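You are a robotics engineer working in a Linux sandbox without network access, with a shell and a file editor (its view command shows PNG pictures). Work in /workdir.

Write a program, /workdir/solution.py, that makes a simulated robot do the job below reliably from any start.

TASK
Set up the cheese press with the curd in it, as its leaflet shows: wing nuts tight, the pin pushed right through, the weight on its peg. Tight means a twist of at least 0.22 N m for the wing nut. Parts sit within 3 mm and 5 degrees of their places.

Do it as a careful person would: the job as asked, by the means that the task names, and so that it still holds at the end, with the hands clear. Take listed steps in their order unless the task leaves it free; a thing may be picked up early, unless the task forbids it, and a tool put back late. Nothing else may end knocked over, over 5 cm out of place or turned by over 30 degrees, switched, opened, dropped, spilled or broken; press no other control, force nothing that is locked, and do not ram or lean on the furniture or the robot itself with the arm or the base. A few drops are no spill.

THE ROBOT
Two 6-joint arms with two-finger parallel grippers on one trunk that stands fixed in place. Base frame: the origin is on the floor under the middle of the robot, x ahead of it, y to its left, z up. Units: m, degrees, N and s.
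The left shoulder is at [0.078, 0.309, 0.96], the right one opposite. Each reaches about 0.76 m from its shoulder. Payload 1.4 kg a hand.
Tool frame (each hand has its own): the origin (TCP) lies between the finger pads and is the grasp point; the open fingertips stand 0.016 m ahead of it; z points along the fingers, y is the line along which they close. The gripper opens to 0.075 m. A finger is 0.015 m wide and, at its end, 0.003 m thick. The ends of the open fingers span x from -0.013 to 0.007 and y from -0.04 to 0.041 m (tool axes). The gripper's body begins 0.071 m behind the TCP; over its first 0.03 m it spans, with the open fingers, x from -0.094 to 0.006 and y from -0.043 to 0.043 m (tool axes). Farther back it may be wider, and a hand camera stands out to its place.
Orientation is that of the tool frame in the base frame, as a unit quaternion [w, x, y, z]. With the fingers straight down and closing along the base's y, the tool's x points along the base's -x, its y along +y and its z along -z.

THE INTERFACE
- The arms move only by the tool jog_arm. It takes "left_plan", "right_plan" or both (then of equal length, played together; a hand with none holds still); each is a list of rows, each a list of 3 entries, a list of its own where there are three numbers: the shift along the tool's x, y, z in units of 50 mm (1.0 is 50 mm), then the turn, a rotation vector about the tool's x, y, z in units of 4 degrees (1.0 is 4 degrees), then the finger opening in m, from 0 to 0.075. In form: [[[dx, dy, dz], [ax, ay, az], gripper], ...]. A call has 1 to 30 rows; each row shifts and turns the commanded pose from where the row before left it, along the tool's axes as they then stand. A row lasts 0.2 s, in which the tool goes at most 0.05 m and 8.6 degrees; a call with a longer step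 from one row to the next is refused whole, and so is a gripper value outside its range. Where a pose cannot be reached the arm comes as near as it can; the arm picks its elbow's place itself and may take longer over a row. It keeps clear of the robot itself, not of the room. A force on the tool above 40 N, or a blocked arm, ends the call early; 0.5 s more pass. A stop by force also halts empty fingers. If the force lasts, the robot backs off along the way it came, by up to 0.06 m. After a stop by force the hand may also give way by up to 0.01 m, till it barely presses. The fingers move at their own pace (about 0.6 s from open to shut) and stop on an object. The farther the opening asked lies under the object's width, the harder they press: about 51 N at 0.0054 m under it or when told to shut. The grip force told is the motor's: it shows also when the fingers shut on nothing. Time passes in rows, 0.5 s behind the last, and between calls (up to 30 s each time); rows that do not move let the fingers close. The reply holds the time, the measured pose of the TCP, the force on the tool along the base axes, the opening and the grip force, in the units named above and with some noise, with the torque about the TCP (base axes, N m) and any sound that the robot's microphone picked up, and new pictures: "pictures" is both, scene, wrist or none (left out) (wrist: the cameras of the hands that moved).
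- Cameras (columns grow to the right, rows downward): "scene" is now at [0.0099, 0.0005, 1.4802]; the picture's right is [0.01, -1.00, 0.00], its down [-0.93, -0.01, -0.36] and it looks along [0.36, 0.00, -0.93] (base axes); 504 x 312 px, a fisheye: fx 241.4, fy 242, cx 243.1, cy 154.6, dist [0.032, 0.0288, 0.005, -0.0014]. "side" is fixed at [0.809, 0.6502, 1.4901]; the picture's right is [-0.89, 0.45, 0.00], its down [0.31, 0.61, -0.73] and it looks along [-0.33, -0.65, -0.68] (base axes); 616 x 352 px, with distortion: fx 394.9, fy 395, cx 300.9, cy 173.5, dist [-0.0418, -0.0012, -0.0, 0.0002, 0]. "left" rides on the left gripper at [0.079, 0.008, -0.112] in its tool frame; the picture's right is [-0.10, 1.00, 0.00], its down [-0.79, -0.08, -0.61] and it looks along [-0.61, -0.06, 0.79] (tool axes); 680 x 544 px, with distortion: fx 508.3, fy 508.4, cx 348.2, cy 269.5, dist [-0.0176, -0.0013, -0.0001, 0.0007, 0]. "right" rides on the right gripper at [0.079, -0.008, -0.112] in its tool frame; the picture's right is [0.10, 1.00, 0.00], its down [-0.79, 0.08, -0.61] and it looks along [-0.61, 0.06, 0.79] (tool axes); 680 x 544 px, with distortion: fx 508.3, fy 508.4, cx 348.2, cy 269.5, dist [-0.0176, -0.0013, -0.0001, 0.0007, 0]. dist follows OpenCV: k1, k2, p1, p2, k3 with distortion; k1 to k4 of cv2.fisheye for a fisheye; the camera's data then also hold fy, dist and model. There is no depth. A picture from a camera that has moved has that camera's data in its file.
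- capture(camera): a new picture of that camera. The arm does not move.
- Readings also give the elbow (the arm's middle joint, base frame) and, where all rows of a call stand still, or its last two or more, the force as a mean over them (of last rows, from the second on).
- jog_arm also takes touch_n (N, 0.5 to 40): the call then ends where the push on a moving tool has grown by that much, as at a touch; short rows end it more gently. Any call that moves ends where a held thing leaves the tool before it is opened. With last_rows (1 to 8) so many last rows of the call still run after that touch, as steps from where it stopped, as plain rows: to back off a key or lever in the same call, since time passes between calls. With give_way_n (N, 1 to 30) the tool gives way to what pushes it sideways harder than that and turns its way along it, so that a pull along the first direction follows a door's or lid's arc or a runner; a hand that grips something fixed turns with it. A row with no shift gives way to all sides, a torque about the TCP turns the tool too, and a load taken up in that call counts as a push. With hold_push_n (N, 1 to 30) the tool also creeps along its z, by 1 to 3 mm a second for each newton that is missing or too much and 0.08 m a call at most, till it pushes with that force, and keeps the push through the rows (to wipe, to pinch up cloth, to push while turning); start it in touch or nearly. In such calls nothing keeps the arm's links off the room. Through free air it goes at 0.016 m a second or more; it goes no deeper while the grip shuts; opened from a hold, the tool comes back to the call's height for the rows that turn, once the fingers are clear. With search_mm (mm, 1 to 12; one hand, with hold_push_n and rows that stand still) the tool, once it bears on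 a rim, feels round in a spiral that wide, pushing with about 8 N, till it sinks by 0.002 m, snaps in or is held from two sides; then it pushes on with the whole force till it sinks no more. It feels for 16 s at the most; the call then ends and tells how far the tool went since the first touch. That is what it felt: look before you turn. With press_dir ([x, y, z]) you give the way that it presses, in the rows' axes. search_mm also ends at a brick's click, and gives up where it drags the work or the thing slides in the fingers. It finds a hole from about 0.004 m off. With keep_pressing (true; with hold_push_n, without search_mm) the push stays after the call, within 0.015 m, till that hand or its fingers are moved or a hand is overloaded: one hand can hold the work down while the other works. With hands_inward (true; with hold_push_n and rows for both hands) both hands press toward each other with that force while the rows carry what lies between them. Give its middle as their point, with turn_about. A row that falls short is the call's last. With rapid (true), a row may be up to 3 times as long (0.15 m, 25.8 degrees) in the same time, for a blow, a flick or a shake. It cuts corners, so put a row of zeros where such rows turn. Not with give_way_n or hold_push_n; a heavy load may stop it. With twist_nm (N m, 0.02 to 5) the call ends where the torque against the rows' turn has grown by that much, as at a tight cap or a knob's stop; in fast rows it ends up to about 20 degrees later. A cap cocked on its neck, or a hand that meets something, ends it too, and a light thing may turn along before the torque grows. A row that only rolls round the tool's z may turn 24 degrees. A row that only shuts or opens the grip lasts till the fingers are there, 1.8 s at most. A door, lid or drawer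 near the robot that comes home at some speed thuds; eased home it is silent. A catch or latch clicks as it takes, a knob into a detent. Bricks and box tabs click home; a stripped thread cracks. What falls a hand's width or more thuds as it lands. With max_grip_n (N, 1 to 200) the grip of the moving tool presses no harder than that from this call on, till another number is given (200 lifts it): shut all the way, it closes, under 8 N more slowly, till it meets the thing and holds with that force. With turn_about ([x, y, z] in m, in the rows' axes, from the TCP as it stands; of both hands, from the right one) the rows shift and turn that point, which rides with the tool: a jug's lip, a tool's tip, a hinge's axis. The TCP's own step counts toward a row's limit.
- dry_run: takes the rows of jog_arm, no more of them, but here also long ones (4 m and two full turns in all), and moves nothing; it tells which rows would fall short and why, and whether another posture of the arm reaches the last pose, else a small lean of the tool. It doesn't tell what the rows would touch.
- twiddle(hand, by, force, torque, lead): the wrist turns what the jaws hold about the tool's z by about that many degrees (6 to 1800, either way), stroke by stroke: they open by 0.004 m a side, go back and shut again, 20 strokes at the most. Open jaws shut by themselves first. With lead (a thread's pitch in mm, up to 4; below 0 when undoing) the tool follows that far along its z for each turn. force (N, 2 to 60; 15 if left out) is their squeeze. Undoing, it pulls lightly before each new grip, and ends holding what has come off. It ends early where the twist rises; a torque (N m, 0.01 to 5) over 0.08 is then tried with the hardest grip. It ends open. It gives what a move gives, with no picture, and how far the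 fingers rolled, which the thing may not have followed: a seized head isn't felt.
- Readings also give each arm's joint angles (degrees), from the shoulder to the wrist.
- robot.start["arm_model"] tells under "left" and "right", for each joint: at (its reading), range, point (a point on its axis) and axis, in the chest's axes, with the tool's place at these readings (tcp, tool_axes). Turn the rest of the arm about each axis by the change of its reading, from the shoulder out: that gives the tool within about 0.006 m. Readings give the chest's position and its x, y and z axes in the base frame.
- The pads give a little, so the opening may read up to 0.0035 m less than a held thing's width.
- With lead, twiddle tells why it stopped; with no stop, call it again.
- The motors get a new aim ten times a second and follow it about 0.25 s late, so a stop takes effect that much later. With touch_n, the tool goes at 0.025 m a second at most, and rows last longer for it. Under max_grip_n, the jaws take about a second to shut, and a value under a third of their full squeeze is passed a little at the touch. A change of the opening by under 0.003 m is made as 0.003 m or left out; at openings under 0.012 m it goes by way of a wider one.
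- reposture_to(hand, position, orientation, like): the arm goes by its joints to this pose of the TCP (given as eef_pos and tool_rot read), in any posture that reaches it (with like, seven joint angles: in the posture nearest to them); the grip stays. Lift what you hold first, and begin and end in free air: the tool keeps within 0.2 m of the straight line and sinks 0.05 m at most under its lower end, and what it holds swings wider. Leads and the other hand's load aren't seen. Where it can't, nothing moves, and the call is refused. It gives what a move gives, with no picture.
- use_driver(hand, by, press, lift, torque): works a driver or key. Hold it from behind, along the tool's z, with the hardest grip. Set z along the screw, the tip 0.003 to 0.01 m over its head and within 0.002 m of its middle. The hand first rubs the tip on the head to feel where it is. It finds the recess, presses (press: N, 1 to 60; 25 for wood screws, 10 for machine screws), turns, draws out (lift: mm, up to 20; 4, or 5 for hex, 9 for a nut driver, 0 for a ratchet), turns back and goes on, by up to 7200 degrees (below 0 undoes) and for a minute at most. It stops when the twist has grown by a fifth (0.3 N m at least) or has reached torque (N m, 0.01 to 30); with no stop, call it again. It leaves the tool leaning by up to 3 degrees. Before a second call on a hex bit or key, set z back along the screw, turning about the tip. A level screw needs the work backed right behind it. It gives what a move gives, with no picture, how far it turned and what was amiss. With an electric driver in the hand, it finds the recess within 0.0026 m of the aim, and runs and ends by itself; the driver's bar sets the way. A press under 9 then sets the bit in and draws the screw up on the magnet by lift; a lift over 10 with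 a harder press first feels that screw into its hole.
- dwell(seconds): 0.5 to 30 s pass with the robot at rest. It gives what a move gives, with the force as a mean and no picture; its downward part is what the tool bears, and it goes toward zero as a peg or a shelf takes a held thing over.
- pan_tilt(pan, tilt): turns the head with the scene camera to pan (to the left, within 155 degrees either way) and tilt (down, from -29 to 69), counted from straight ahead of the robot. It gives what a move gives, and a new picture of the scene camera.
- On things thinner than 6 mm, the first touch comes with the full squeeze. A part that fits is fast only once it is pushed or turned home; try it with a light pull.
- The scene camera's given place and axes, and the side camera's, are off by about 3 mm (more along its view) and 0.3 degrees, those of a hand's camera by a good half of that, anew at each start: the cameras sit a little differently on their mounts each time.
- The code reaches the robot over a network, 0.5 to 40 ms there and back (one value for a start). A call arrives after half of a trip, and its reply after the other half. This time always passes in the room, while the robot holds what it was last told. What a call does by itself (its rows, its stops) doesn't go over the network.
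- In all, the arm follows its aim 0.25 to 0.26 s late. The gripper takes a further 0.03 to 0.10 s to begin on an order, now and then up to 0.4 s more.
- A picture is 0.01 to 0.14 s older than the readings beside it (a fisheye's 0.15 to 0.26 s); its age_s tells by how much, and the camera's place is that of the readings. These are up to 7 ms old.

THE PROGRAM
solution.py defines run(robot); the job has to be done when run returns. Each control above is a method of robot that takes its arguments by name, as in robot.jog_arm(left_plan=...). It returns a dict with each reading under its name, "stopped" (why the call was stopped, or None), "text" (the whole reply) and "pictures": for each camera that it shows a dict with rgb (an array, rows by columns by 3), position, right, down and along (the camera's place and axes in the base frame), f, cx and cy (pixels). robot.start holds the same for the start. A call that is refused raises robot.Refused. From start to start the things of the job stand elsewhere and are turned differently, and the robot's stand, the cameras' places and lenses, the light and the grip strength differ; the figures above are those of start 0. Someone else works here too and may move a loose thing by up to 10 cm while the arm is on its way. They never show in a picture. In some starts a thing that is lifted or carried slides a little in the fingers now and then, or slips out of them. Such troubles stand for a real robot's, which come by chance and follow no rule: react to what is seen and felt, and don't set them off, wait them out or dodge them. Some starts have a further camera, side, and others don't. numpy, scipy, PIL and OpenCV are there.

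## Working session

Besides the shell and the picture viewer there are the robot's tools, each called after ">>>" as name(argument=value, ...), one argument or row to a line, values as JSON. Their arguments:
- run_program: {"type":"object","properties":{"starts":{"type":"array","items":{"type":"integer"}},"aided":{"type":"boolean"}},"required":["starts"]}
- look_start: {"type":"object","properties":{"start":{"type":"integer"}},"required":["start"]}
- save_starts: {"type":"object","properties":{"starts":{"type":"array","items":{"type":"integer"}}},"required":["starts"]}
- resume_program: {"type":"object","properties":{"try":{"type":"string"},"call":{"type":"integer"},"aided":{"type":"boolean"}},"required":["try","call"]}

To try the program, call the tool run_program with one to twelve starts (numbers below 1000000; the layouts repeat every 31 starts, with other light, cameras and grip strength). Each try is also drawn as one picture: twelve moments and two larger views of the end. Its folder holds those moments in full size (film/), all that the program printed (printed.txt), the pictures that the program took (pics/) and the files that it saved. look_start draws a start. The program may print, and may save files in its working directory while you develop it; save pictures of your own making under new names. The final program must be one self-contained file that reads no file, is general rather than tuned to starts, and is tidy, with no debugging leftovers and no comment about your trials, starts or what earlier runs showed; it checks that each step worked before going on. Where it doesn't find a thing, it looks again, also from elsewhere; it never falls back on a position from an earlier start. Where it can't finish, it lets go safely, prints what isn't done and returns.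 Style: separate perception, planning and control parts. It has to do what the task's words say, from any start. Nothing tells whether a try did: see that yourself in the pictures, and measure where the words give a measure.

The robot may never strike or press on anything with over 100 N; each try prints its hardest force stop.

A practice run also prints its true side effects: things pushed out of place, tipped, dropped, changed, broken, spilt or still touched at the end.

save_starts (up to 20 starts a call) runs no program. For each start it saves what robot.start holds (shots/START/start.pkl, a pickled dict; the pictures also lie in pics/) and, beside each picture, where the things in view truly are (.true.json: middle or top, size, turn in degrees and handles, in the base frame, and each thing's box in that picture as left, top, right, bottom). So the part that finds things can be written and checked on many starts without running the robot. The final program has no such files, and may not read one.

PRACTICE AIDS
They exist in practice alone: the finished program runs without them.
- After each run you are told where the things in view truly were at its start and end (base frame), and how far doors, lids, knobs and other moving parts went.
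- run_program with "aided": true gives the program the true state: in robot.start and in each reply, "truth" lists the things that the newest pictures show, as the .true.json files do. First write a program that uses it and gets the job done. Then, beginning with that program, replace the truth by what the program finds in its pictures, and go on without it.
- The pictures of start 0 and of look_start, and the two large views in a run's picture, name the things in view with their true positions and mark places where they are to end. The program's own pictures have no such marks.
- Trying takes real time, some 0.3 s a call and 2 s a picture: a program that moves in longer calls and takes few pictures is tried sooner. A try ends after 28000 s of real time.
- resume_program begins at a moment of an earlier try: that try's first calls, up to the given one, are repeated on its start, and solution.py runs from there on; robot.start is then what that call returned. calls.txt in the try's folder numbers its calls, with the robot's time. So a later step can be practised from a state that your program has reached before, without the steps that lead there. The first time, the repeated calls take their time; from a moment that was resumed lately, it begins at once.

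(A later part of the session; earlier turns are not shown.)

>>> run_program(
  starts=[124,126,134,147,148,149,153,152,132,145],
)

```text
start 124: the program ran to its end; ended at 2885 s after 1456 calls; force stops 0; side effects: none; picture: runs/070_start124/film.png
truly, at the start (base frame, m): cheese press base middle [0.46, -0.135, 0.817], turned -83.0 degrees; whey dish middle [0.622, 0.292, 0.759], turned 92.0 degrees; cheese mould middle [0.665, 0.112, 0.776], turned -64.0 degrees; cheese curd middle [0.514, 0.23, 0.77], turned 89.0 degrees; round follower middle [0.558, 0.08, 0.763], turned 3.0 degrees; press pillar middle [0.51, 0.291, 0.796], turned -69.0 degrees; press pillar middle [0.31, 0.282, 0.753], turned -85.0 degrees; press bridge middle [0.559, -0.521, 0.78], turned 27.0 degrees; press plunger middle [0.356, 0.077, 0.749], turned 89.0 degrees; press lever middle [0.631, -0.318, 0.769], turned 104.0 degrees; pivot pin middle [0.413, -0.505, 0.758], turned 172.0 degrees; iron weight middle [0.374, -0.594, 0.76], turned 121.0 degrees; wing nut middle [0.469, -0.369, 0.759], turned -12.0 degrees; wing nut middle [0.443, -0.428, 0.759], turned -89.0 degrees; lever board middle [0.488, -0.445, 0.745], turned -89.0 degrees; curd board middle [0.534, 0.188, 0.753], turned -83.0 degrees
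truly, at the end (base frame, m): cheese press base middle [0.422, -0.137, 0.817], turned -69.0 degrees; whey dish middle [0.409, -0.104, 0.777], turned 23.0 degrees; cheese mould middle [0.408, -0.103, 0.798], turned -61.0 degrees; cheese curd middle [0.409, -0.102, 0.795], turned -28.0 degrees; round follower middle [0.408, -0.103, 0.828], turned -24.0 degrees; press pillar middle [0.378, -0.022, 0.814], turned -113.0 degrees; press pillar middle [0.442, -0.187, 0.814], turned -128.0 degrees; press bridge middle [0.41, -0.105, 0.89], turned -69.0 degrees; press plunger middle [0.41, -0.105, 0.87], turned 3.0 degrees; press lever middle [0.435, -0.169, 0.915], turned -69.0 degrees; pivot pin middle [0.391, -0.075, 0.91], turned -69.0 degrees; iron weight middle [0.47, -0.26, 0.928], turned -176.0 degrees; wing nut middle [0.378, -0.022, 0.885], turned 125.0 degrees; wing nut middle [0.441, -0.186, 0.885], turned 36.0 degrees; lever board middle [0.488, -0.445, 0.745], turned -89.0 degrees; curd board middle [0.534, 0.188, 0.753], turned -83.0 degrees
END 17 of 17 mishaps 0

start 126: the program ran to its end; ended at 2958 s after 1542 calls; force stops 0; side effects: none; picture: runs/070_start126/film.png
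truly, at the start (base frame, m): cheese press base middle [0.475, 0.031, 0.817], turned 2.0 degrees; whey dish middle [0.524, 0.464, 0.758], turned 95.0 degrees; cheese mould middle [0.442, 0.224, 0.776], turned -3.0 degrees; cheese curd middle [0.389, 0.327, 0.77], turned -45.0 degrees; round follower middle [0.28, 0.191, 0.763], turned -31.0 degrees; press pillar middle [0.369, 0.4, 0.796], turned -106.0 degrees; press pillar middle [0.279, 0.333, 0.796], turned -66.0 degrees; press bridge middle [0.536, -0.339, 0.78], turned 92.0 degrees; press plunger middle [0.597, 0.189, 0.769], turned 9.0 degrees; press lever middle [0.605, -0.324, 0.769], turned 79.0 degrees; pivot pin middle [0.316, -0.29, 0.754], turned -75.0 degrees; iron weight middle [0.326, -0.423, 0.764], turned 152.0 degrees; wing nut middle [0.457, -0.232, 0.759], turned 20.0 degrees; wing nut middle [0.445, -0.376, 0.759], turned -7.0 degrees; lever board middle [0.472, -0.322, 0.745], turned -88.0 degrees; curd board middle [0.431, 0.321, 0.753], turned -87.0 degrees
truly, at the end (base frame, m): cheese press base middle [0.401, 0.092, 0.817], turned 12.0 degrees; whey dish middle [0.368, 0.086, 0.777], turned 90.0 degrees; cheese mould middle [0.367, 0.086, 0.798], turned -51.0 degrees; cheese curd middle [0.366, 0.085, 0.795], turned -152.0 degrees; round follower middle [0.366, 0.085, 0.828], turned -4.0 degrees; press pillar middle [0.453, 0.102, 0.814], turned -154.0 degrees; press pillar middle [0.281, 0.066, 0.814], turned 160.0 degrees; press bridge middle [0.367, 0.084, 0.89], turned 12.0 degrees; press plunger middle [0.367, 0.084, 0.87], turned -84.0 degrees; press lever middle [0.434, 0.098, 0.915], turned 11.0 degrees; pivot pin middle [0.335, 0.071, 0.91], turned 12.0 degrees; iron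 weight middle [0.53, 0.116, 0.928], turned 179.0 degrees; wing nut middle [0.28, 0.067, 0.885], turned -68.0 degrees; wing nut middle [0.453, 0.103, 0.885], turned 41.0 degrees; curd board middle [0.431, 0.321, 0.753], turned -87.0 degrees; lever board middle [0.472, -0.322, 0.745], turned -88.0 degrees
END 17 of 17 mishaps 1

start 134: the program ran to its end; ended at 2755 s after 1450 calls; force stops 0; side effects: none; picture: runs/070_start134/film.png
truly, at the start (base frame, m): cheese press base middle [0.454, -0.135, 0.817], turned -100.0 degrees; whey dish middle [0.647, 0.215, 0.759], turned 158.0 degrees; cheese mould middle [0.603, 0.078, 0.776], turned 94.0 degrees; cheese curd middle [0.39, 0.265, 0.77], turned -149.0 degrees; round follower middle [0.5, 0.085, 0.763], turned 32.0 degrees; press pillar middle [0.545, 0.197, 0.796], turned -92.0 degrees; press pillar middle [0.496, 0.309, 0.796], turned -179.0 degrees; press bridge middle [0.582, -0.478, 0.78], turned 94.0 degrees; press plunger middle [0.359, 0.136, 0.779], turned 165.0 degrees; press lever middle [0.675, -0.378, 0.766], turned 79.0 degrees; pivot pin middle [0.349, -0.499, 0.758], turned 1.0 degrees; iron weight middle [0.369, -0.588, 0.764], turned 144.0 degrees; wing nut middle [0.4, -0.39, 0.759], turned -118.0 degrees; wing nut middle [0.461, -0.499, 0.759], turned 128.0 degrees; lever board middle [0.505, -0.484, 0.745], turned -88.0 degrees; curd board middle [0.504, 0.187, 0.753], turned -87.0 degrees
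truly, at the end (base frame, m): cheese press base middle [0.401, -0.154, 0.817], turned -80.0 degrees; whey dish middle [0.394, -0.119, 0.777], turned -146.0 degrees; cheese mould middle [0.393, -0.118, 0.798], turned 59.0 degrees; cheese curd middle [0.394, -0.118, 0.795], turned -175.0 degrees; round follower middle [0.393, -0.119, 0.828], turned -18.0 degrees; press pillar middle [0.38, -0.033, 0.814], turned -126.0 degrees; press pillar middle [0.411, -0.207, 0.814], turned 136.0 degrees; press bridge middle [0.395, -0.12, 0.89], turned -80.0 degrees; press plunger middle [0.395, -0.12, 0.87], turned 143.0 degrees; press lever middle [0.409, -0.188, 0.915], turned -79.0 degrees; pivot pin middle [0.383, -0.087, 0.91], turned -80.0 degrees; iron weight middle [0.426, -0.284, 0.928], turned -145.0 degrees; wing nut middle [0.41, -0.206, 0.885], turned 97.0 degrees; lever board middle [0.505, -0.484, 0.745], turned -88.0 degrees; curd board middle [0.504, 0.187, 0.753], turned -87.0 degrees
END 17 of 17 mishaps 0

start 147: the program ran to its end; ended at 2904 s after 1562 calls; force stops 1, the hardest at 52 N; side effects: none; picture: runs/070_start147/film.png
truly, at the start (base frame, m): cheese press base middle [0.474, -0.19, 0.817], turned 83.0 degrees; whey dish middle [0.478, 0.272, 0.757], turned 119.0 degrees; cheese mould middle [0.486, 0.026, 0.776], turned 55.0 degrees; cheese curd middle [0.328, 0.21, 0.77], turned 153.0 degrees; round follower middle [0.288, -0.011, 0.76], turned 22.0 degrees; press pillar middle [0.278, 0.114, 0.796], turned -52.0 degrees; press pillar middle [0.623, 0.143, 0.753], turned 87.0 degrees; press bridge middle [0.458, -0.496, 0.78], turned -91.0 degrees; press plunger middle [0.325, 0.149, 0.779], turned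 3.0 degrees; press lever middle [0.485, -0.624, 0.769], turned -2.0 degrees; pivot pin middle [0.268, -0.474, 0.758], turned 102.0 degrees; iron weight middle [0.262, -0.571, 0.764], turned -131.0 degrees; wing nut middle [0.332, -0.367, 0.759], turned 41.0 degrees; wing nut middle [0.41, -0.483, 0.759], turned -80.0 degrees; curd board middle [0.395, 0.13, 0.753], turned -90.0 degrees; lever board middle [0.423, -0.495, 0.745], turned -91.0 degrees
truly, at the end (base frame, m): cheese press base middle [0.427, -0.178, 0.817], turned 65.0 degrees; whey dish middle [0.412, -0.211, 0.777], turned -8.0 degrees; cheese mould middle [0.411, -0.21, 0.798], turned 13.0 degrees; cheese curd middle [0.412, -0.209, 0.795], turned 177.0 degrees; round follower middle [0.41, -0.211, 0.828], turned -2.0 degrees; press pillar middle [0.374, -0.289, 0.814], turned -127.0 degrees; press pillar middle [0.449, -0.13, 0.814], turned -31.0 degrees; press bridge middle [0.412, -0.209, 0.89], turned 65.0 degrees; press plunger middle [0.412, -0.209, 0.87], turned -99.0 degrees; press lever middle [0.441, -0.147, 0.915], turned 65.0 degrees; pivot pin middle [0.403, -0.243, 0.91], turned 65.0 degrees; iron weight middle [0.482, -0.059, 0.928], turned -65.0 degrees; wing nut middle [0.375, -0.289, 0.885], turned 44.0 degrees; wing nut middle [0.449, -0.13, 0.885], turned -91.0 degrees; lever board middle [0.423, -0.495, 0.745], turned -91.0 degrees; curd board middle [0.395, 0.13, 0.753], turned -90.0 degrees
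END 17 of 17 mishaps 2

start 148: the program ran to its end; ended at 2853 s after 1515 calls; force stops 0; side effects: none; picture: runs/070_start148/film.png
truly, at the start (base frame, m): cheese press base middle [0.44, 0.036, 0.817], turned -4.0 degrees; whey dish middle [0.56, 0.44, 0.759], turned 44.0 degrees; cheese mould middle [0.426, 0.221, 0.774], turned -167.0 degrees; cheese curd middle [0.398, 0.429, 0.77], turned -87.0 degrees; round follower middle [0.431, 0.335, 0.763], turned -129.0 degrees; press pillar middle [0.457, 0.413, 0.796], turned -76.0 degrees; press pillar middle [0.298, 0.319, 0.796], turned 179.0 degrees; press bridge middle [0.429, -0.345, 0.78], turned -91.0 degrees; press plunger middle [0.331, 0.452, 0.779], turned 8.0 degrees; press lever middle [0.595, -0.355, 0.767], turned -120.0 degrees; pivot pin middle [0.32, -0.312, 0.758], turned 175.0 degrees; iron weight middle [0.301, -0.43, 0.764], turned 60.0 degrees; wing nut middle [0.417, -0.194, 0.749], turned 10.0 degrees; wing nut middle [0.486, -0.355, 0.759], turned 86.0 degrees; lever board middle [0.421, -0.336, 0.745], turned -91.0 degrees; curd board middle [0.427, 0.36, 0.753], turned -87.0 degrees
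truly, at the end (base frame, m): cheese press base middle [0.394, 0.103, 0.817], turned 13.0 degrees; whey dish middle [0.359, 0.096, 0.777], turned 55.0 degrees; cheese mould middle [0.359, 0.096, 0.798], turned 71.0 degrees; cheese curd middle [0.36, 0.096, 0.795], turned -118.0 degrees; round follower middle [0.357, 0.096, 0.828], turned 168.0 degrees; press pillar middle [0.446, 0.115, 0.814], turned -122.0 degrees; press pillar middle [0.274, 0.075, 0.814], turned 43.0 degrees; press bridge middle [0.359, 0.095, 0.89], turned 13.0 degrees; press plunger middle [0.359, 0.095, 0.87], turned -9.0 degrees; press lever middle [0.426, 0.111, 0.915], turned 13.0 degrees; pivot pin middle [0.327, 0.081, 0.91], turned 13.0 degrees; iron weight middle [0.52, 0.133, 0.928], turned 146.0 degrees; wing nut middle [0.274, 0.075, 0.885], turned -66.0 degrees; wing nut middle [0.445, 0.115, 0.885], turned -121.0 degrees; lever board middle [0.421, -0.336, 0.745], turned -91.0 degrees; curd board middle [0.427, 0.36, 0.753], turned -87.0 degrees
END 17 of 17 mishaps 0

start 149: the program ran to its end; ended at 2841 s after 1493 calls; force stops 0; side effects: none; picture: runs/070_start149/film.png
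truly, at the start (base frame, m): cheese press base middle [0.508, -0.041, 0.817], turned -165.0 degrees; whey dish middle [0.502, 0.358, 0.759], turned 162.0 degrees; cheese mould middle [0.571, 0.181, 0.776], turned 58.0 degrees; cheese curd middle [0.397, 0.338, 0.77], turned -85.0 degrees; round follower middle [0.383, 0.145, 0.763], turned 101.0 degrees; press pillar middle [0.328, 0.311, 0.796], turned -45.0 degrees; press pillar middle [0.274, 0.358, 0.796], turned 170.0 degrees; press bridge middle [0.462, -0.402, 0.78], turned -88.0 degrees; press plunger middle [0.395, 0.213, 0.779], turned 161.0 degrees; press lever middle [0.584, -0.362, 0.769], turned 77.0 degrees; pivot pin middle [0.324, -0.386, 0.758], turned 105.0 degrees; iron weight middle [0.294, -0.53, 0.764], turned 40.0 degrees; wing nut middle [0.386, -0.279, 0.759], turned 148.0 degrees; wing nut middle [0.382, -0.46, 0.759], turned -43.0 degrees; curd board middle [0.428, 0.27, 0.753], turned -85.0 degrees; lever board middle [0.427, -0.403, 0.745], turned -88.0 degrees
truly, at the end (base frame, m): cheese press base middle [0.387, -0.064, 0.817], turned 126.0 degrees; whey dish middle [0.408, -0.094, 0.777], turned 61.0 degrees; cheese mould middle [0.407, -0.093, 0.798], turned 78.0 degrees; cheese curd middle [0.407, -0.092, 0.795], turned 178.0 degrees; round follower middle [0.408, -0.093, 0.828], turned 32.0 degrees; press pillar middle [0.459, -0.163, 0.814], turned -98.0 degrees; press pillar middle [0.356, -0.021, 0.814], turned 47.0 degrees; press bridge middle [0.408, -0.093, 0.89], turned 126.0 degrees; press plunger middle [0.408, -0.093, 0.87], turned 118.0 degrees; press lever middle [0.368, -0.037, 0.915], turned 126.0 degrees; pivot pin middle [0.434, -0.117, 0.91], turned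 125.0 degrees; iron weight middle [0.311, 0.042, 0.928], turned -178.0 degrees; wing nut middle [0.459, -0.164, 0.885], turned 89.0 degrees; lever board middle [0.427, -0.403, 0.745], turned -88.0 degrees; curd board middle [0.428, 0.27, 0.753], turned -85.0 degrees
END 17 of 17 mishaps 0

start 153: the program ran to its end; ended at 3004 s after 1563 calls; force stops 0; side effects: none; picture: runs/070_start153/film.png
truly, at the start (base frame, m): cheese press base middle [0.509, -0.081, 0.817], turned -154.0 degrees; whey dish middle [0.678, 0.372, 0.757], turned -4.0 degrees; cheese mould middle [0.602, 0.136, 0.776], turned -128.0 degrees; cheese curd middle [0.54, 0.23, 0.77], turned 95.0 degrees; round follower middle [0.504, 0.116, 0.763], turned 111.0 degrees; press pillar middle [0.689, 0.106, 0.796], turned -127.0 degrees; press pillar middle [0.396, 0.427, 0.753], turned -1.0 degrees; press bridge middle [0.597, -0.459, 0.78], turned 96.0 degrees; press plunger middle [0.482, 0.395, 0.749], turned 173.0 degrees; press lever middle [0.729, -0.277, 0.764], turned 84.0 degrees; pivot pin middle [0.391, -0.316, 0.753], turned -124.0 degrees; iron weight middle [0.461, -0.47, 0.764], turned -90.0 degrees; wing nut middle [0.504, -0.258, 0.752], turned -107.0 degrees; wing nut middle [0.506, -0.381, 0.759], turned -90.0 degrees; lever board middle [0.551, -0.399, 0.745], turned -90.0 degrees; curd board middle [0.545, 0.23, 0.753], turned -90.0 degrees
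truly, at the end (base frame, m): cheese press base middle [0.396, -0.073, 0.817], turned -93.0 degrees; whey dish middle [0.398, -0.037, 0.777], turned 38.0 degrees; cheese mould middle [0.399, -0.036, 0.798], turned -162.0 degrees; cheese curd middle [0.4, -0.036, 0.795], turned 54.0 degrees; round follower middle [0.4, -0.036, 0.828], turned -121.0 degrees; press pillar middle [0.403, 0.05, 0.814], turned -139.0 degrees; press pillar middle [0.394, -0.126, 0.814], turned 117.0 degrees; press bridge middle [0.398, -0.039, 0.89], turned -94.0 degrees; press plunger middle [0.399, -0.039, 0.87], turned 45.0 degrees; press lever middle [0.726, -0.264, 0.759], turned 87.0 degrees; pivot pin middle [0.391, -0.316, 0.753], turned -124.0 degrees; iron weight middle [0.462, -0.47, 0.764], turned -90.0 degrees; wing nut middle [0.403, 0.05, 0.885], turned 132.0 degrees; wing nut middle [0.393, -0.126, 0.885], turned -61.0 degrees; lever board middle [0.551, -0.399, 0.745], turned -90.0 degrees; curd board middle [0.545, 0.23, 0.753], turned -90.0 degrees
END 13 of 17 mishaps 3

start 152: the program ran to its end; ended at 2840 s after 1488 calls; force stops 0; side effects: none; picture: runs/070_start152/film.png
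truly, at the start (base frame, m): cheese press base middle [0.529, -0.019, 0.817], turned 150.0 degrees; whey dish middle [0.617, 0.46, 0.758], turned 126.0 degrees; cheese mould middle [0.642, 0.213, 0.776], turned -57.0 degrees; cheese curd middle [0.373, 0.384, 0.77], turned 123.0 degrees; round follower middle [0.437, 0.255, 0.763], turned 89.0 degrees; press pillar middle [0.557, 0.289, 0.796], turned -84.0 degrees; press pillar middle [0.495, 0.472, 0.786], turned -152.0 degrees; press bridge middle [0.564, -0.292, 0.78], turned -108.0 degrees; press plunger middle [0.361, 0.281, 0.779], turned 89.0 degrees; press lever middle [0.692, -0.302, 0.747], turned 89.0 degrees; pivot pin middle [0.373, -0.273, 0.758], turned 150.0 degrees; iron weight middle [0.388, -0.357, 0.764], turned -15.0 degrees; wing nut middle [0.433, -0.216, 0.759], turned 179.0 degrees; wing nut middle [0.46, -0.316, 0.759], turned -88.0 degrees; curd board middle [0.491, 0.327, 0.753], turned -90.0 degrees; lever board middle [0.505, -0.332, 0.745], turned -88.0 degrees
truly, at the end (base frame, m): cheese press base middle [0.4, -0.002, 0.817], turned 111.0 degrees; whey dish middle [0.414, -0.035, 0.777], turned 37.0 degrees; cheese mould middle [0.414, -0.037, 0.798], turned -97.0 degrees; cheese curd middle [0.413, -0.036, 0.795], turned 81.0 degrees; round follower middle [0.413, -0.036, 0.828], turned -130.0 degrees; press pillar middle [0.445, -0.117, 0.814], turned -113.0 degrees; press pillar middle [0.382, 0.047, 0.814], turned 154.0 degrees; press bridge middle [0.413, -0.034, 0.89], turned 111.0 degrees; press plunger middle [0.414, -0.035, 0.87], turned 65.0 degrees; press lever middle [0.388, 0.029, 0.915], turned 112.0 degrees; pivot pin middle [0.432, -0.065, 0.91], turned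 111.0 degrees; iron weight middle [0.352, 0.119, 0.929], turned 52.0 degrees; wing nut middle [0.444, -0.117, 0.885], turned 78.0 degrees; wing nut middle [0.381, 0.048, 0.885], turned 34.0 degrees; curd board middle [0.491, 0.327, 0.753], turned -90.0 degrees; lever board middle [0.503, -0.337, 0.745], turned -87.0 degrees
END 17 of 17 mishaps 0

start 132: the program ran to its end; ended at 3088 s after 1642 calls; force stops 0; side effects: none; picture: runs/070_start132/film.png
truly, at the start (base frame, m): cheese press base middle [0.505, -0.01, 0.817], turned -157.0 degrees; whey dish middle [0.66, 0.327, 0.759], turned 140.0 degrees; cheese mould middle [0.612, 0.204, 0.776], turned 94.0 degrees; cheese curd middle [0.475, 0.337, 0.77], turned 118.0 degrees; round follower middle [0.457, 0.229, 0.763], turned -101.0 degrees; press pillar middle [0.342, 0.312, 0.796], turned 60.0 degrees; press pillar middle [0.402, 0.435, 0.796], turned 28.0 degrees; press bridge middle [0.551, -0.419, 0.78], turned -81.0 degrees; press plunger middle [0.478, 0.458, 0.779], turned 166.0 degrees; press lever middle [0.644, -0.178, 0.759], turned -8.0 degrees; pivot pin middle [0.377, -0.225, 0.758], turned -118.0 degrees; iron weight middle [0.353, -0.348, 0.764], turned -116.0 degrees; wing nut middle [0.481, -0.203, 0.759], turned -98.0 degrees; wing nut middle [0.498, -0.269, 0.759], turned 55.0 degrees; lever board middle [0.513, -0.299, 0.745], turned -98.0 degrees; curd board middle [0.495, 0.327, 0.753], turned -101.0 degrees
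truly, at the end (base frame, m): cheese press base middle [0.384, 0.035, 0.817], turned -96.0 degrees; whey dish middle [0.387, 0.071, 0.777], turned 13.0 degrees; cheese mould middle [0.388, 0.071, 0.798], turned 88.0 degrees; cheese curd middle [0.389, 0.07, 0.795], turned 20.0 degrees; round follower middle [0.388, 0.072, 0.828], turned -77.0 degrees; press pillar middle [0.398, 0.157, 0.814], turned 39.0 degrees; press pillar middle [0.379, -0.018, 0.814], turned -36.0 degrees; press bridge middle [0.388, 0.07, 0.89], turned -96.0 degrees; press plunger middle [0.389, 0.07, 0.87], turned 52.0 degrees; press lever middle [0.381, 0.001, 0.915], turned -96.0 degrees; pivot pin middle [0.385, 0.105, 0.91], turned -96.0 degrees; iron weight middle [0.37, -0.095, 0.928], turned -77.0 degrees; wing nut middle [0.378, -0.017, 0.885], turned 125.0 degrees; curd board middle [0.495, 0.327, 0.753], turned -101.0 degrees; lever board middle [0.513, -0.299, 0.745], turned -98.0 degrees
END 17 of 17 mishaps 2

start 145: the program ran to its end; ended at 2886 s after 1507 calls; force stops 0; side effects: none; picture: runs/070_start145/film.png
truly, at the start (base frame, m): cheese press base middle [0.464, 0.026, 0.817], turned 1.0 degrees; whey dish middle [0.584, 0.382, 0.759], turned -96.0 degrees; cheese mould middle [0.524, 0.251, 0.776], turned -121.0 degrees; cheese curd middle [0.405, 0.371, 0.77], turned 144.0 degrees; round follower middle [0.321, 0.324, 0.763], turned 5.0 degrees; press pillar middle [0.651, 0.305, 0.753], turned -83.0 degrees; press pillar middle [0.457, 0.459, 0.796], turned 104.0 degrees; press bridge middle [0.494, -0.197, 0.78], turned 96.0 degrees; press plunger middle [0.379, 0.218, 0.779], turned -112.0 degrees; press lever middle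 [0.632, -0.255, 0.747], turned -97.0 degrees; pivot pin middle [0.319, -0.208, 0.758], turned -179.0 degrees; iron weight middle [0.335, -0.406, 0.762], turned -163.0 degrees; wing nut middle [0.401, -0.17, 0.759], turned 69.0 degrees; wing nut middle [0.408, -0.345, 0.759], turned -1.0 degrees; curd board middle [0.437, 0.332, 0.753], turned -88.0 degrees; lever board middle [0.432, -0.278, 0.745], turned -96.0 degrees
truly, at the end (base frame, m): cheese press base middle [0.407, 0.094, 0.817], turned 10.0 degrees; whey dish middle [0.373, 0.087, 0.777], turned -59.0 degrees; cheese mould middle [0.373, 0.086, 0.798], turned -170.0 degrees; cheese curd middle [0.372, 0.088, 0.795], turned 80.0 degrees; round follower middle [0.373, 0.087, 0.828], turned -61.0 degrees; press pillar middle [0.46, 0.102, 0.814], turned -20.0 degrees; press pillar middle [0.285, 0.072, 0.814], turned 39.0 degrees; press bridge middle [0.372, 0.088, 0.89], turned 10.0 degrees; press plunger middle [0.372, 0.087, 0.87], turned -89.0 degrees; press lever middle [0.44, 0.099, 0.915], turned 10.0 degrees; pivot pin middle [0.339, 0.075, 0.91], turned 10.0 degrees; iron weight middle [0.537, 0.115, 0.928], turned -47.0 degrees; wing nut middle [0.285, 0.072, 0.885], turned 126.0 degrees; wing nut middle [0.459, 0.103, 0.885], turned 27.0 degrees; curd board middle [0.437, 0.332, 0.753], turned -88.0 degrees; lever board middle [0.432, -0.278, 0.745], turned -96.0 degrees
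END 17 of 17 mishaps 1
```

```bash
cd /workdir; export OMP_NUM_THREADS=1 OPENBLAS_NUM_THREADS=1; grep -H '!!\|NOTE' runs/070_*/log.txt | sed 's/runs.070_//; s/.log.txt//' | cut -c1-210 | grep -v "NOTE.*torque" | head -50; python tmp/s1.py 070
```

```text
start126:2814 !! While pushing through the pin: the pin is not to be seen <checks>install>fetch>find>.
start132:188   NOTE jog_arm stopped in row 10 (left hand): the held thing left the tool
start132:2384 !! While fitting the lever: the right arm does not reach <insert>enter>stroke>reaching>.
start132:2638 !! While pushing through the pin: the pin is not where it should be <checks>install>insert_pin>start_pin>enter>measure>.
start145:2182 !! While fitting the lever: the lever is not in the hand as it should be <fetch>pick>.
start147:185 !! While fitting the dish: the dish does not reach its place as it is held <present>dock>__init__>.
start147:287   NOTE jog_arm stopped in row 11 (right hand): the force on the tool passed its limit at 52 N (the readings are from after the stop)
start147:291 !! While fitting the mould: a move was stopped: stopped in row 11 (right hand): the force on the tool passed its limit at 52 N (the readings are from after the stop); the commanded pose is now the 
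start153:317   NOTE jog_arm stopped in row 11 (left hand): the held thing left the tool
start153:2810 !! While fitting the lever: the lever cannot be put down as it is held <fetch>put_down>.
start153:2898 !! While fitting the lever: the lever cannot be put down as it is held <fetch>put_down>.
start153:2988 !! While fitting the lever: the right arm does not reach <fetch>pick>reach_for>stroke>reaching>.
24 dis2 mou1 cur1 fol1 pil1 pil1 bri5 nut1 nut1 plu1 lev1 pin1 wei1
26 dis1 mou1 cur2 fol1 pil1 pil1 bri1 nut2 nut1 plu1 lev1 pin2 wei2
32 dis1 mou1 cur3 fol1 pil1 pil1 bri1 nut1 nut2 plu1 lev3! lev1 pin1! pin1 wei1
34 dis3 mou1 cur2 fol1 pil1 pil1 bri1 nut1 nut3 plu1 lev1 pin2 wei2
45 dis1 mou1 cur1 fol1 pil1 pil1 bri1 nut1 nut1 plu2 lev1 pin2 wei1
47 dis1 mou1 cur1 fol1 pil1 pil1 bri1 nut1 nut3 plu1 lev1 pin1 wei1
48 dis1 mou1 cur3 fol1 pil1 pil1 bri1 nut1 nut1 plu2 lev1 pin1 wei1
49 dis1 mou1 cur1 fol1 pil1 pil1 bri1 nut7 nut1 plu1 lev1 pin1 wei1
52 dis2 mou2 cur1 fol1 pil4 pil1 bri1 nut1 nut4 plu2 lev1 pin1 wei1
53 dis1 mou1 cur1 fol1 pil1 pil1 bri3 nut1 nut3 plu1
```

```bash
cd /workdir; ./lg 070_start153 2600 3100 "stroke|stops so far|anchor" | head -90
```

```text
2617 review weight [463 -469 764] 0.86, pin [392 -316 753] 0.74, holder [431 145 758] 0.88, lever [725 -264 759] 0.79
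2630 inspect lever True at [724.4 -263.9 759.5] yaw 87.7 tilt 0.7
2630 plan lever right pinch 40 cost 18.9 tilt 61 -> stage
2639 v386 catch lever 0.79 moved [-0.3 0.8 -1.]
2641 v387 catch lever 0.77 moved [0.3 -0.1 -0.5]
2651 settle [-0.6 -0.9 -2.5]
2651 v388 catch lever 0.77 moved [0.2 -0.3 0.1]
2656 v389 catch lever 0.80 moved [-0.1 0.6 -0.3]
2666 settle [1.2 -0.2 3.9]
2666 v390 catch lever 0.75 moved [-0.3 -0.9 -0.1]
2670 v391 catch lever 0.77 moved [-0.2 1. 0.3]
2680 settle [-1. -0.1 -0.9]
2680 v392 catch lever 0.79 moved [0.6 -0.4 -0.1]
2680 reach True miss [1.4 0.4 -0.6]
2682 grip right gap 0.0 force 9.5
2684 v393 catch lever 0.49 moved [-5.9 3.2 13.3]
2691 v394 lever fit 0.18 moved [0.6 1.7 0.4]
2712 inspect lever False at [466. -342.5 769.] yaw 119.2 tilt 0.0
2726 inspect lever False at [466. -342.5 769.] yaw 119.2 tilt 0.0
2776 review weight [461 -470 764] 0.87, pin [391 -316 753] 0.75, holder [430 145 758] 0.86, lever [724 -265 759] 0.79
2788 inspect lever True at [724.7 -264.8 759.] yaw 87.2 tilt 0.0
2788 plan lever right pinch 40 cost 18.0 tilt 60 -> stage
2796 v395 catch lever 0.81 moved [-0.6 -1.5 -0.6]
2798 v396 catch lever 0.79 moved [1. 1.9 -0.5]
2801 v397 catch lever 0.75 moved [-0.3 0. 0.1]
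2803 v398 catch lever 0.79 moved [0.2 -0.1 0.2]
2806 v399 catch lever 0.77 moved [-0. 0.1 -0.2]
2806 reach True miss [-2. 1.3 0.8]
2808 grip right gap 0.0 force 31.5
2810 v400 catch lever 0.40 moved [-17.7 -5.3 -0.5]
2810 !! While fitting the lever: the lever cannot be put down as it is held <fetch>put_down>.
2810 v401 catch lever 0.51 moved [1.9 2.1 -0.6]
2820 inspect base True at [396.4 -74. 817.5] yaw -93.2 tilt 0.0
2830 v402 lever fit 0.05 moved [1.5 -0.1 -1.7]
2854 inspect lever False at [568. -366.5 767.8] yaw 134.5 tilt 72.4
2863 v403 catch lever 0.52 moved [7.2 10.8 -6.]
2874 inspect lever True at [725.8 -264.1 759.] yaw 86.7 tilt 0.0
2874 plan lever right pinch 40 cost 16.1 tilt 60 -> stage
2884 v404 catch lever 0.79 moved [0.5 -1. -1.]
2887 v405 catch lever 0.79 moved [0.3 1.8 -0.2]
2889 v406 catch lever 0.81 moved [0.2 -0.1 0.2]
2891 v407 catch lever 0.75 moved [-0.6 0.4 -0.2]
2894 v408 catch lever 0.79 moved [0.7 -0.3 0.1]
2894 reach True miss [-0.5 0. -1.6]
2896 grip right gap 0.0 force 23.5
2898 v409 catch lever 0.52 moved [-19.1 3.7 -0.3]
2898 !! While fitting the lever: the lever cannot be put down as it is held <fetch>put_down>.
2898 v410 catch lever 0.54 moved [1.2 -0. -0.4]
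2911 inspect base True at [396.2 -74.1 817.5] yaw -93.2 tilt 0.0
2921 v411 lever fit 0.05 moved [-0.3 0.3 -0.7]
2948 inspect lever False at [586. -360.5 764.6] yaw 149.4 tilt 71.5
2955 inspect lever True at [714. -265. 770.1] yaw -84.2 tilt 24.1
2955 plan lever right pinch 63 cost 33.6 tilt 45 -> stage
2988 v412 catch lever 0.70 moved [1.9 -1. 1.9]
2999 inspect base True at [396.2 -73.9 817.5] yaw -93.2 tilt 0.0
3004 END 13 of 17 mishaps 3
```

```bash
cd /workdir; W=190 ./lg 070_start147 130 300 "stops so far" | head -70
```

```text
136 inspect dish True at [477.8 273.2 758.] yaw 0.7 tilt 9.4
136 plan dish left pinch 1 cost 9.8 tilt 8
141 v4 catch dish 0.77 moved [-0.2 -0.3 0.1]
143 stroke 28 miss [1.1 -0. 3.7]
143 v5 catch dish 0.78 moved [0.8 -0. -0.9]
146 stroke 28 miss [0. -0.6 -0.]
146 v6 catch dish 0.78 moved [-0. -0. 0.2]
148 stroke 0 miss [-1. -1.6 -1.6]
157 settle [2.6 0.1 1.1]
157 v7 catch dish 0.76 moved [-3.7 1.2 0.2]
162 stroke 28 miss [0.4 -0.3 0.1]
162 v8 catch dish 0.76 moved [0.1 -0.3 -0.3]
164 stroke 0 miss [-2.8 -0.5 0.1]
173 settle [0.1 0.3 1.2]
173 v9 catch dish 0.74 moved [-9.7 5.2 -0.1]
178 stroke 28 miss [0.5 0.6 -1.5]
178 v10 catch dish 0.75 moved [0.5 0.1 -0.6]
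180 stroke 0 miss [-0.9 -0.1 0.8]
180 v11 catch dish 0.75 moved [-0.2 0.1 0.4]
180 reach True miss [0.2 -0.9 -0.5]
183 grip left gap 1.9 force 26.9
185 v12 catch dish 0.72 moved [1.3 -3.1 0.7]
185 !! While fitting the dish: the dish does not reach its place as it is held <present>dock>__init__>.
185 v13 catch dish 0.71 moved [0. -0. -0.]
197 inspect base True at [427.8 -176.9 817.4] yaw 65.1 tilt 0.0
204 stroke 16 miss [0.9 1.6 -1.2]
204 v14 dish fit 0.72 moved [1.2 0.6 -0.1]
206 stroke 0 miss [0.4 -0.9 2.4]
224 inspect dish True at [348.8 335.1 749.] yaw 176.5 tilt 0.0
224 plan dish left pinch 1 cost 9.8 tilt 15
228 v15 catch dish 0.79 moved [0.3 0.1 1.]
230 stroke 28 miss [-1. -0.7 -1.3]
230 v16 catch dish 0.75 moved [-0.1 0.1 0.1]
232 stroke 0 miss [0.2 0.5 1.9]
232 v17 catch dish 0.75 moved [-0.1 0.4 -0.7]
232 reach True miss [0.4 0.6 -1.9]
235 grip left gap 1.6 force 26.7
237 v18 catch dish 0.68 moved [-0.3 -0.7 -1.9]
245 anchor left moved [-5.3 9.8 -17.] lag [-0.1 -2.5 4.5] [-0.1 -3.2 2.5]
245 v19 catch dish 0.76 moved [0. 0.2 -0.4]
250 v20 dish fit 0.74/0.70 lift 7.2/7 aside [4.2 5.7 0.] tilt 2.0 inhand [-0.3 0.9 -0.5][2.9 0.3 0.6] base [-0.6 0.1 -0.1]
254 v21 dish fit 0.74/0.70 lift 7.4/7 aside [4.2 5.6 0.] tilt 2.1 inhand [-0.3 1. -0.7][3.1 0.4 0.6] base [-0.5 -1. -0.1]
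254 cross v21 dish fit 0.74/0.70 angle 50 from [4.2 5.6 7.4] to [4.3 5.7 7.2] tool [-0.2 -0.6 -0.7]
257 stroke 18 miss [-1.6 5. -10.5]
257 v22 dish fit 0.75/0.68 lift 7.5/7 aside [3.9 3.8 0.] tilt 2.3 inhand [-0.2 1. -0.7][3.1 0.1 0.6] base [-0.8 -2. -0.1]
260 stroke 14 miss [-1.6 0.1 -1.6]
260 v23 dish fit 0.73/0.71 lift 11.9/7 aside [-0.7 1.5 0.] tilt 1.6 inhand [-0.3 1.1 -0.4][3.4 0.1 0.7] base [-0.7 -1.9 -0.1]
263 stroke 14 miss [0.7 -0.2 -0.9]
263 v24 dish fit 0.74/0.70 lift 13.1/7 aside [0.3 -0.8 0.] tilt 1.3 inhand [-0.3 1.2 -0.6][3.8 0. 0.7] base [-0.5 -1.8 -0.2]
266 stroke 0 miss [0.5 -1. 2.3]
266 v25 dish fit 0.77/0.68 lift 1.3/7 aside [-1.2 -1. 0.] tilt 0.2 inhand [-0.4 1.1 -0.2][3.5 -0. 0.7] base [-0.7 -1.5 -0.1]
270 confirm dish True fit 0.76 local [-37. -1.1 28.1]
272 == CK 4dish call 152 cpu 58
281 v26 catch mould 0.66 moved [-5.4 -1.3 0.]
281 inspect mould True at [486.2 25.7 776.] yaw -0.0 tilt 0.0
281 plan mould right pinch 0 cost 0.7 tilt 30
287 NOTE jog_arm stopped in row 11 (right hand): the force on the tool passed its limit at 52 N (the readings are from after the stop)
291 anchor right moved [-0. 0. -0.] lag [19.9 14.6 -6.3] [19.9 14.6 -6.3]
291 !! While fitting the mould: a move was stopped: stopped in row 11 (right hand): the force on the tool passed its limit at 52 N (the readings are from after the stop); the commanded pose 
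298 inspect base True at [428.1 -177.2 817.5] yaw 65.1 tilt 0.0
```

```bash
cd /workdir; ls runs/070_start147 | grep -v "^v[0-9]" | head -40; awk '$0 ~ / 28[0-9]\.| 29[01]\./' runs/070_start147/calls.txt | cut -c1-300 | head -20; grep -h "52 N" runs/070_start147/log.txt | cut -c1-900; grep -h "passed its limit" runs/05[258]_*/log.txt | grep NOTE | cut -c1-200
```

```text
calls.txt
ck_128.7_3reach.pkl
ck_1385.8_11nut.pkl
ck_2280.3_12nut.pkl
ck_2389.8_13plunger.pkl
ck_2513.6_14lever.pkl
ck_272.1_4dish.pkl
ck_2810.0_15pin.pkl
ck_2899.3_16weight.pkl
ck_2904.2_17clear.pkl
ck_371.5_5mould.pkl
ck_498.2_6curd.pkl
ck_561.8_7follower.pkl
ck_656.9_8pillar.pkl
ck_810.5_9pillar.pkl
ck_881.1_10bridge.pkl
ck_93.7_1parts.pkl
ck_94.7_2base.pkl
film
film.png
log.txt
pics
printed.txt
solution.py
156 281.4 s jog_arm
157 281.4 s capture
158 287.4 s jog_arm
159 290.1 s jog_arm
160 290.8 s reposture_to
287   NOTE jog_arm stopped in row 11 (right hand): the force on the tool passed its limit at 52 N (the readings are from after the stop)
291 !! While fitting the mould: a move was stopped: stopped in row 11 (right hand): the force on the tool passed its limit at 52 N (the readings are from after the stop); the commanded pose is now the measured one <fetch>pick>reach_for>move>travel>send>.
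194   NOTE jog_arm stopped in row 5 (left hand): the force on the tool passed its limit at 40 N (the readings are from after the stop)
1366   NOTE jog_arm stopped in row 9 (right hand): the force on the tool passed its limit at 40 N (the readings are from after the stop) [0.14, 0.2, -0.43]
```

```bash
cd /workdir; cat src/50_space.py; sed -n 1,98p src/15_chain.py
```

```text
# ======================================================================================
# Planning
# ======================================================================================

GRAZE = -0.005


class Space:
    """The room as one arm has to keep clear of it.

    The table and the things that are seen from close by may be come nearer to: gaps to them count
    threefold. What topples easily gets more room. The other arm may be given further postures that it is going to take.
    """

    FAR = 0.04
    TRAVEL = np.array([0.5, 0.5, 0.4, 0.25, 0.2, 0.13])

    def __init__(self, scene, hand, postures, without=(), close=(), later=()):
        self.scene, self.limb, self.nearer = scene, postures[hand].limb, 3 if close else 1
        self.chain, self.postures = self.limb.chain, postures
        other = postures[other_than(hand)]
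        self.other = other.limb.chain, np.array([other.joints(), *later])
        self.bodies = [(t.shape, t.pose(postures), 0.7 if t.topples() else self.nearer if t in close or t.kind in FLAT else 1)
                       for t in scene.things if t.parent != hand and t not in without]

    def distance(self, points):
        """How far the points are from everything, up to FAR."""
        flat = points.reshape(-1, 3)
        gaps = np.minimum(self.scene.room_distance(flat, self.nearer), self.FAR)
        low, high = flat.min(axis=0) - self.FAR, flat.max(axis=0) + self.FAR
        for shape, pose, factor in self.bodies:
            corners, far = carry(pose, shape.corners), self.FAR / factor
            first, last = corners.min(axis=0), corners.max(axis=0)
            if np.all(first < high) and np.all(last > low):
                near = np.flatnonzero(np.all((flat > first - far) & (flat < last + far), axis=1))
                gaps[near] = np.minimum(gaps[near], factor * shape.distance(carry(inverse(pose), flat[near])))
        return gaps.reshape(points.shape[:-1])

    def arm_room(self, joints):
        """Room round the forearm and wrist; the other arm is given a wide berth."""
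        centres, radii = self.chain.balls(joints)
        apart = self.chain.apart(joints, *self.other).min(axis=1) - 0.03
        gaps, low = self.scene.room_distance(centres), centres[..., 2] < TABLE_TOP + 0.32
        for shape, pose, _ in self.bodies:
            near = low & (norm(centres - carry(pose, shape.middle)) < shape.reach + 0.1)
            if near.any():
                gaps[near] = np.minimum(gaps[near], shape.distance(carry(inverse(pose), centres[near])) - 0.012)
        return np.minimum(apart, np.min(gaps - radii, axis=-1))

    def rod_room(self, tools):
        """Room between the palm and the rods, which are thin enough to pass between its probes."""
        rods = grid(RODS, [0], np.linspace(DECK, ROD_TOP - 4, 12)) * MM
        return np.min([factor * (PALM.distance(carry(inverse(tools) @ pose, rods)).min(axis=-1) - 0.004)
                       for shape, pose, factor in self.bodies if shape is SHAPES["base"]] + [np.ones(len(tools))], 0)

    def room(self, joints, probes, shares=1):
        """The least gap at each posture; probes are points in the tool frame, and these shares of their gaps count."""
        gaps = [np.zeros(0)]
        for batch in np.array_split(joints, 1 + len(joints) * len(probes) // 60000) if len(joints) else ():
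            tools = self.chain.tool(batch)
            gaps.append(np.min([np.min(self.distance(carry(tools, probes)) * shares, axis=-1), self.rod_room(tools),
                                self.arm_room(batch)], axis=0))
        return np.concatenate(gaps)

    def retreats(self, joints):
        """Postures with the hand drawn back, higher up and nearer to the shoulder."""
        tool = self.chain.tool(joints)
        inward = unit((self.chain.foot - tool[:3, 3]) * [1, 1, 0])
        tools = [shift(Z * up + inward * back) @ turn(np.cross(Z, inward) * swing * DEG, tool[:3, 3]) @ tool
                 for up, back, swing in ((0.05, 0, 0), (0.1, 0.03, 0), (0.1, 0, 20), (0.17, 0.06, 15), (0.24, 0.08, 30))]
        tools += [shift(Z * up) @ tool @ shift(-Z * back) for up, back in ((0, 0.05), (0, 0.09), (0.05, 0.08))]
        found = np.vstack([self.chain.solve(np.array(tools)), np.r_[joints[0], np.array([15, 75, 55, 90]) * DEG, joints[5]]])
        return found[self.chain.spare(found) > 2 * DEG]

    def detours(self, joints, probes):
        """Free postures scattered round one."""
        found = joints + self.scene.rng.normal(0, np.linspace(0.02, 0.14, 150)[:, None], (150, 6)) / self.TRAVEL
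        found = found[self.chain.spare(found) > 2 * DEG]
        return at_most(found[self.room(found, probes) > 0.015], 14)[0]

    def route(self, first, last, probes, margins=(0.018, 0.007), detours=()):
        """Postures to pass on the shortest free way between two, or None."""
        stops = np.array([first, last, *self.retreats(first), *self.retreats(last), *detours])
        ends, spare = self.chain.tool(stops[:2])[:, :3, 3], self.room(stops[:2], probes) - 2 * MM
        travel = np.abs(stops[:, None] - stops) @ self.TRAVEL

        @functools.cache
        def free(leg, margin):
            path = np.linspace(*stops[list(leg)], int(travel[leg] / 0.015) + 2)
            away = norm(self.chain.tool(path)[:, None, :3, 3] - ends)
            return np.all(self.room(path, probes) > np.minimum(margin, np.min(spare + 11 * margin * away, axis=1)))

        for margin in margins:
            lengths = travel + 0.03
            while (before := dijkstra(lengths, indices=0, return_predecessors=True)[1])[1] >= 0:
                way = [1]
                while way[0]:
                    way.insert(0, before[way[0]])
                blocked = next((leg for leg in zip(way, way[1:]) if not free(leg, margin)), None)
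                if not blocked:
                    return list(stops[way[1:]])
                lengths[blocked] = np.inf
        return None


def hand_probes(gap, load=None):
    """Points on the hand, and on the thing that it holds, in the tool frame."""
    (palm, _), *fingers = hand_bodies(np.eye(4), gap)
    points = [thinned(palm.sparse, 0.022), palm.solids[0].corners, palm.solids[-1].corners]
    points += [carry(pose, shape.sparse) for shape, pose in fingers]
    points += [carry(pose, shape.edges[shape.edges[:, 0, 2] > -0.015, 0]) for shape, pose in fingers]
    return np.vstack(points + ([carry(load.local(), load.shape.sparse)] if load else []))


def effort(first, last):
    return np.abs(last - first) @ [1, 1, 1, 0.7, 0.7, 0.5]


def aimed_postures(limb, targets, distances, rng, wide=0.15):
    """Reachable postures whose hand camera looks at the targets from these distances."""
    count, chain = len(targets), limb.chain
    bearing = np.arctan2(*(targets - chain.foot)[:, 1::-1].T)
    yaw, pitch, lean = rng.uniform([-110, -30, -35], [110, 45, 35], (count, 3)).T * DEG
    axes = tool_axes(bearing + yaw, pitch, lean)
    mount = limb.camera.local()
    rays = unit(rng.uniform([-wide, -0.42, 1], [wide, -0.1, 1], (count, 3)))
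    offsets = mount[:3, 3] + distances[:, None] * spin(mount, rays)
    joints = chain.solve(pose_of(axes, targets - (axes @ offsets[..., None])[..., 0]))
    radius = norm((chain.tool(np.nan_to_num(joints))[:, :3, 3] - chain.foot)[:, :2])
    return joints[(chain.spare(joints) > 7 * DEG) & (radius > 0.25) & (np.abs(joints[:, 0]) < 75 * DEG)]


def sight(limb, lens, joints, points):
    """How well the open hand's camera shows each point from each posture, 0 to 1, and from where."""
    tools = limb.chain.tool(joints)
    cameras = tools @ limb.camera.local()
    local = carry(inverse(cameras), points)
    pixels = lens.project(local)
    mask = lens.covered([(shape, inverse(limb.camera.local()) @ pose)
                         for shape, pose in hand_bodies(np.eye(4), WIDE_OPEN)], 12)
    shown = lens.shows(pixels, 25) & (sample(mask, pixels, cv2.INTER_NEAREST) == 0)
    return shown * np.minimum(1, (0.33 / norm(local)) ** 2), unit(cameras[:, None, :3, 3] - points)


def survey_postures(space, lens, cells, start, count, rng):
    """Postures whose pictures together show the cells, from more than one side."""
    targets = cells[rng.integers(len(cells), size=4000)]
    joints = aimed_postures(space.limb, targets, rng.uniform(0.3, 0.48, len(targets)), rng)[:500]
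    joints = joints[space.room(joints, hand_probes(WIDE_OPEN)) > 0.025]
    quality, ways = sight(space.limb, lens, joints, cells)
    quality = quality * np.clip(1.5 * ways[..., 2], 0, 1)
    chosen, want = [], np.ones(quality.shape)
    for _ in range(count):
        best = np.argmax(np.sum(quality * want, axis=1))
        alike = np.exp(-(angle_between(ways, ways[best]) / (20 * DEG)) ** 2)
        want *= 1 - np.sqrt(quality[best]) * (0.6 + 0.35 * alike)
        chosen.append(joints[best])
    ordered = [start]
    while chosen:
        ordered.append(chosen.pop(int(np.argmin(effort(ordered[-1], np.array(chosen))))))
    return ordered[1:]


def viewpoints(space, lens, points, screens, eyes, rng, distances=(0.22, 0.33)):
    """Postures that show the points past the screens, the best first; they look across the eyes' way."""
    middle, count = points.mean(axis=0), 4000
    joints = aimed_postures(space.limb, np.tile(middle, (count, 1)), rng.uniform(*distances, count), rng, 0.45)
    cameras = space.chain.tool(joints) @ space.limb.camera.local()
    joints = joints[(space.arm_room(joints) > 0.03) & ((cameras[:, 0, 3] > 0.18) | (cameras[:, 2, 3] > 1))][:500]
    if not len(joints):
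        return joints
    quality, ways = sight(space.limb, lens, joints, points)
    places = (space.chain.tool(joints) @ space.limb.camera.local())[:, :3, 3]
    merit = np.clip(4 * ways[:, 0, 2], 0, 1) / norm(places - middle) ** 0.7
    for eye in eyes:
        merit *= np.minimum(np.sin(angle_between(places - middle, eye - middle)), 0.93) + 0.05
    best = np.argsort(-merit * quality.mean(axis=1))[:300]
    best = best[space.room(joints[best], hand_probes(WIDE_OPEN)) > 0.03][:50]
    shown = [np.mean(quality[i] * in_sight(points, places[i], screens, 2 * MM)) for i in best]
    return joints[best[np.argsort(-merit[best] * np.square(shown))]]

class Chain:
    """Kinematics of one arm: a swivel, three parallel joints, a sideways joint and a roll.

    stand tells how the whole arm is displaced from where the robot reckons it to be.
    """

    JOINTS = [0, 1, 3, 4, 5, 6]

    def __init__(self, start, hand, stand=pose_of):
        self.stand = stand
        model, chest = start["arm_model"][hand], np.array(start["chest position"])
        self.rest = np.array(model["at"])[self.JOINTS] * DEG
        self.limits = np.array(model["range"])[self.JOINTS] * DEG
        self.points = np.array(model["point"])[self.JOINTS] + chest
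        self.axes = unit(np.array(model["axis"])[self.JOINTS])
        self.rest_pose = pose_of(Rotation.from_matrix(np.array(model["tool_axes"]).T).as_matrix(), model["tcp"] + chest)
        self.foot = self.points[0]
        wrist = self.points[4] + self.axes[4] * ((self.points[5] - self.points[4]) @ self.axes[4])
        self.wrist_in_tool = carry(inverse(self.rest_pose), wrist)
        self.outward = np.cross(self.axes[1], Z)
        self.bends = np.array([self.flat(p, self.outward) for p in (*self.points[1:4], wrist)])

    def flat(self, point, outward):
        """A point of the arm's plane as a complex number: outward + i * up."""
        return np.sum((point - self.foot) * outward, axis=-1) + 1j * point[..., 2]

    def links(self, joints):
        """How each link has moved from its rest pose."""
        moves = turn(self.axes * (joints - self.rest)[..., None], self.points)
        moves[..., 0, :, :] = self.stand() @ moves[..., 0, :, :]
        for i in range(1, 6):
            moves[..., i, :, :] = moves[..., i - 1, :, :] @ moves[..., i, :, :]
        return moves

    def tool(self, joints):
        return self.links(joints)[..., 5, :, :] @ self.rest_pose

    def screws(self, joints):
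        """Columns of the tool's twist (shift at the origin, turn) for each joint."""
        links = self.links(joints)
        axes, points = (links[:, :3, :3] @ self.axes[..., None])[..., 0], carry(links, self.points[:, None])[:, 0]
        return np.hstack([np.cross(points, axes), axes]).T

    def solve(self, poses):
        """Joint angles for tool poses, elbow up; NaN where out of reach. Limits are not applied."""
        def signed(a, b, axis):
            return np.arctan2(np.sum(np.cross(a, b) * axis, axis=-1), np.sum(a * b, axis=-1))

        poses = inverse(self.stand()) @ poses
        wrist = carry(poses, self.wrist_in_tool)
        outward = unit((wrist - self.foot) * [1, 1, 0])
        swivel = signed(self.outward, outward, self.axes[0])
        left = rotation(-swivel[..., None] * self.axes[0]) @ poses[..., :3, :3] @ self.rest_pose[:3, :3].T
        roll_axis, pitch_axis, side_axis = left @ self.axes[5], self.axes[3], self.axes[4]
        side = angle_between(roll_axis, pitch_axis) - angle_between(self.axes[5], pitch_axis)
        side = side * np.sign(np.cross(pitch_axis, self.axes[5]) @ side_axis)
        sideways = rotation(side[..., None] * side_axis)
        pitch = signed(np.cross(pitch_axis, sideways @ self.axes[5]), np.cross(pitch_axis, roll_axis), pitch_axis)
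        rolled = np.swapaxes(rotation(pitch[..., None] * pitch_axis) @ sideways, -1, -2) @ left
        roll = signed(side_axis, rolled @ side_axis, self.axes[5])
        upper, fore, last = np.diff(self.bends)
        span = self.flat(wrist, outward) - last * np.exp(-1j * pitch) - self.bends[0]
        cosine = (abs(upper) ** 2 + abs(span) ** 2 - abs(fore) ** 2) / (2 * abs(upper) * abs(span))
        elbow = abs(upper) * np.exp(1j * (np.angle(span) + np.arccos(np.clip(cosine, -1, 1))))
        first, second = np.angle(upper / elbow), np.angle(fore / (span - elbow))
        joints = self.rest + np.stack([swivel, first, second - first, pitch - second, side, roll], axis=-1)
        joints = (joints + np.pi) % (2 * np.pi) - np.pi
        return np.where((np.abs(cosine) < 1)[..., None], joints, np.nan)

    def balls(self, joints):
        """Centres and radii of balls that cover the forearm and the wrist."""
        elbow, pitch = self.points[2:4]
        wrist = carry(self.rest_pose, self.wrist_in_tool)
        cover = [(2, elbow + (pitch - elbow) * t, 0.045) for t in np.linspace(0, 1, 6)]
        motor = self.axes[4] * np.sign(self.axes[4] @ self.outward)
        cover += [(3, wrist + motor * 0.06, 0.045), (3, (wrist + pitch) / 2 + motor * 0.04, 0.04)]
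        links = self.links(joints)
        centres = [carry(links[..., link, :, :], centre) for link, centre, _ in cover]
        return np.stack(centres, axis=-2), np.array([radius for _, _, radius in cover])

    def knots(self, joints):
        """The same with balls that cover the hand and its camera."""
        centres, radii = self.balls(joints)
        on_hand = carry(self.tool(joints), HAND_BALLS[:, :3])
        return np.concatenate([centres, on_hand], axis=-2), np.r_[radii, HAND_BALLS[:, 3]]

    def apart(self, joints, other, other_joints):
        """The gap to another arm, by posture of this arm and of that one."""
        (own, radii), (others, other_radii) = self.knots(joints), other.knots(other_joints)
        gaps = cdist(own.reshape(-1, 3), others.reshape(-1, 3)).reshape(own.shape[:2] + others.shape[:2])
        return np.min(gaps - radii[:, None, None] - other_radii, axis=(1, 3))

    def spare(self, joints):
        """The least angle left to a joint's end; the elbow stays bent."""
        room = np.minimum(joints - self.limits[:, 0], self.limits[:, 1] - joints).min(axis=-1)
        return np.nan_to_num(np.minimum(room, joints[..., 2] - 24 * DEG), nan=-np.pi)
```

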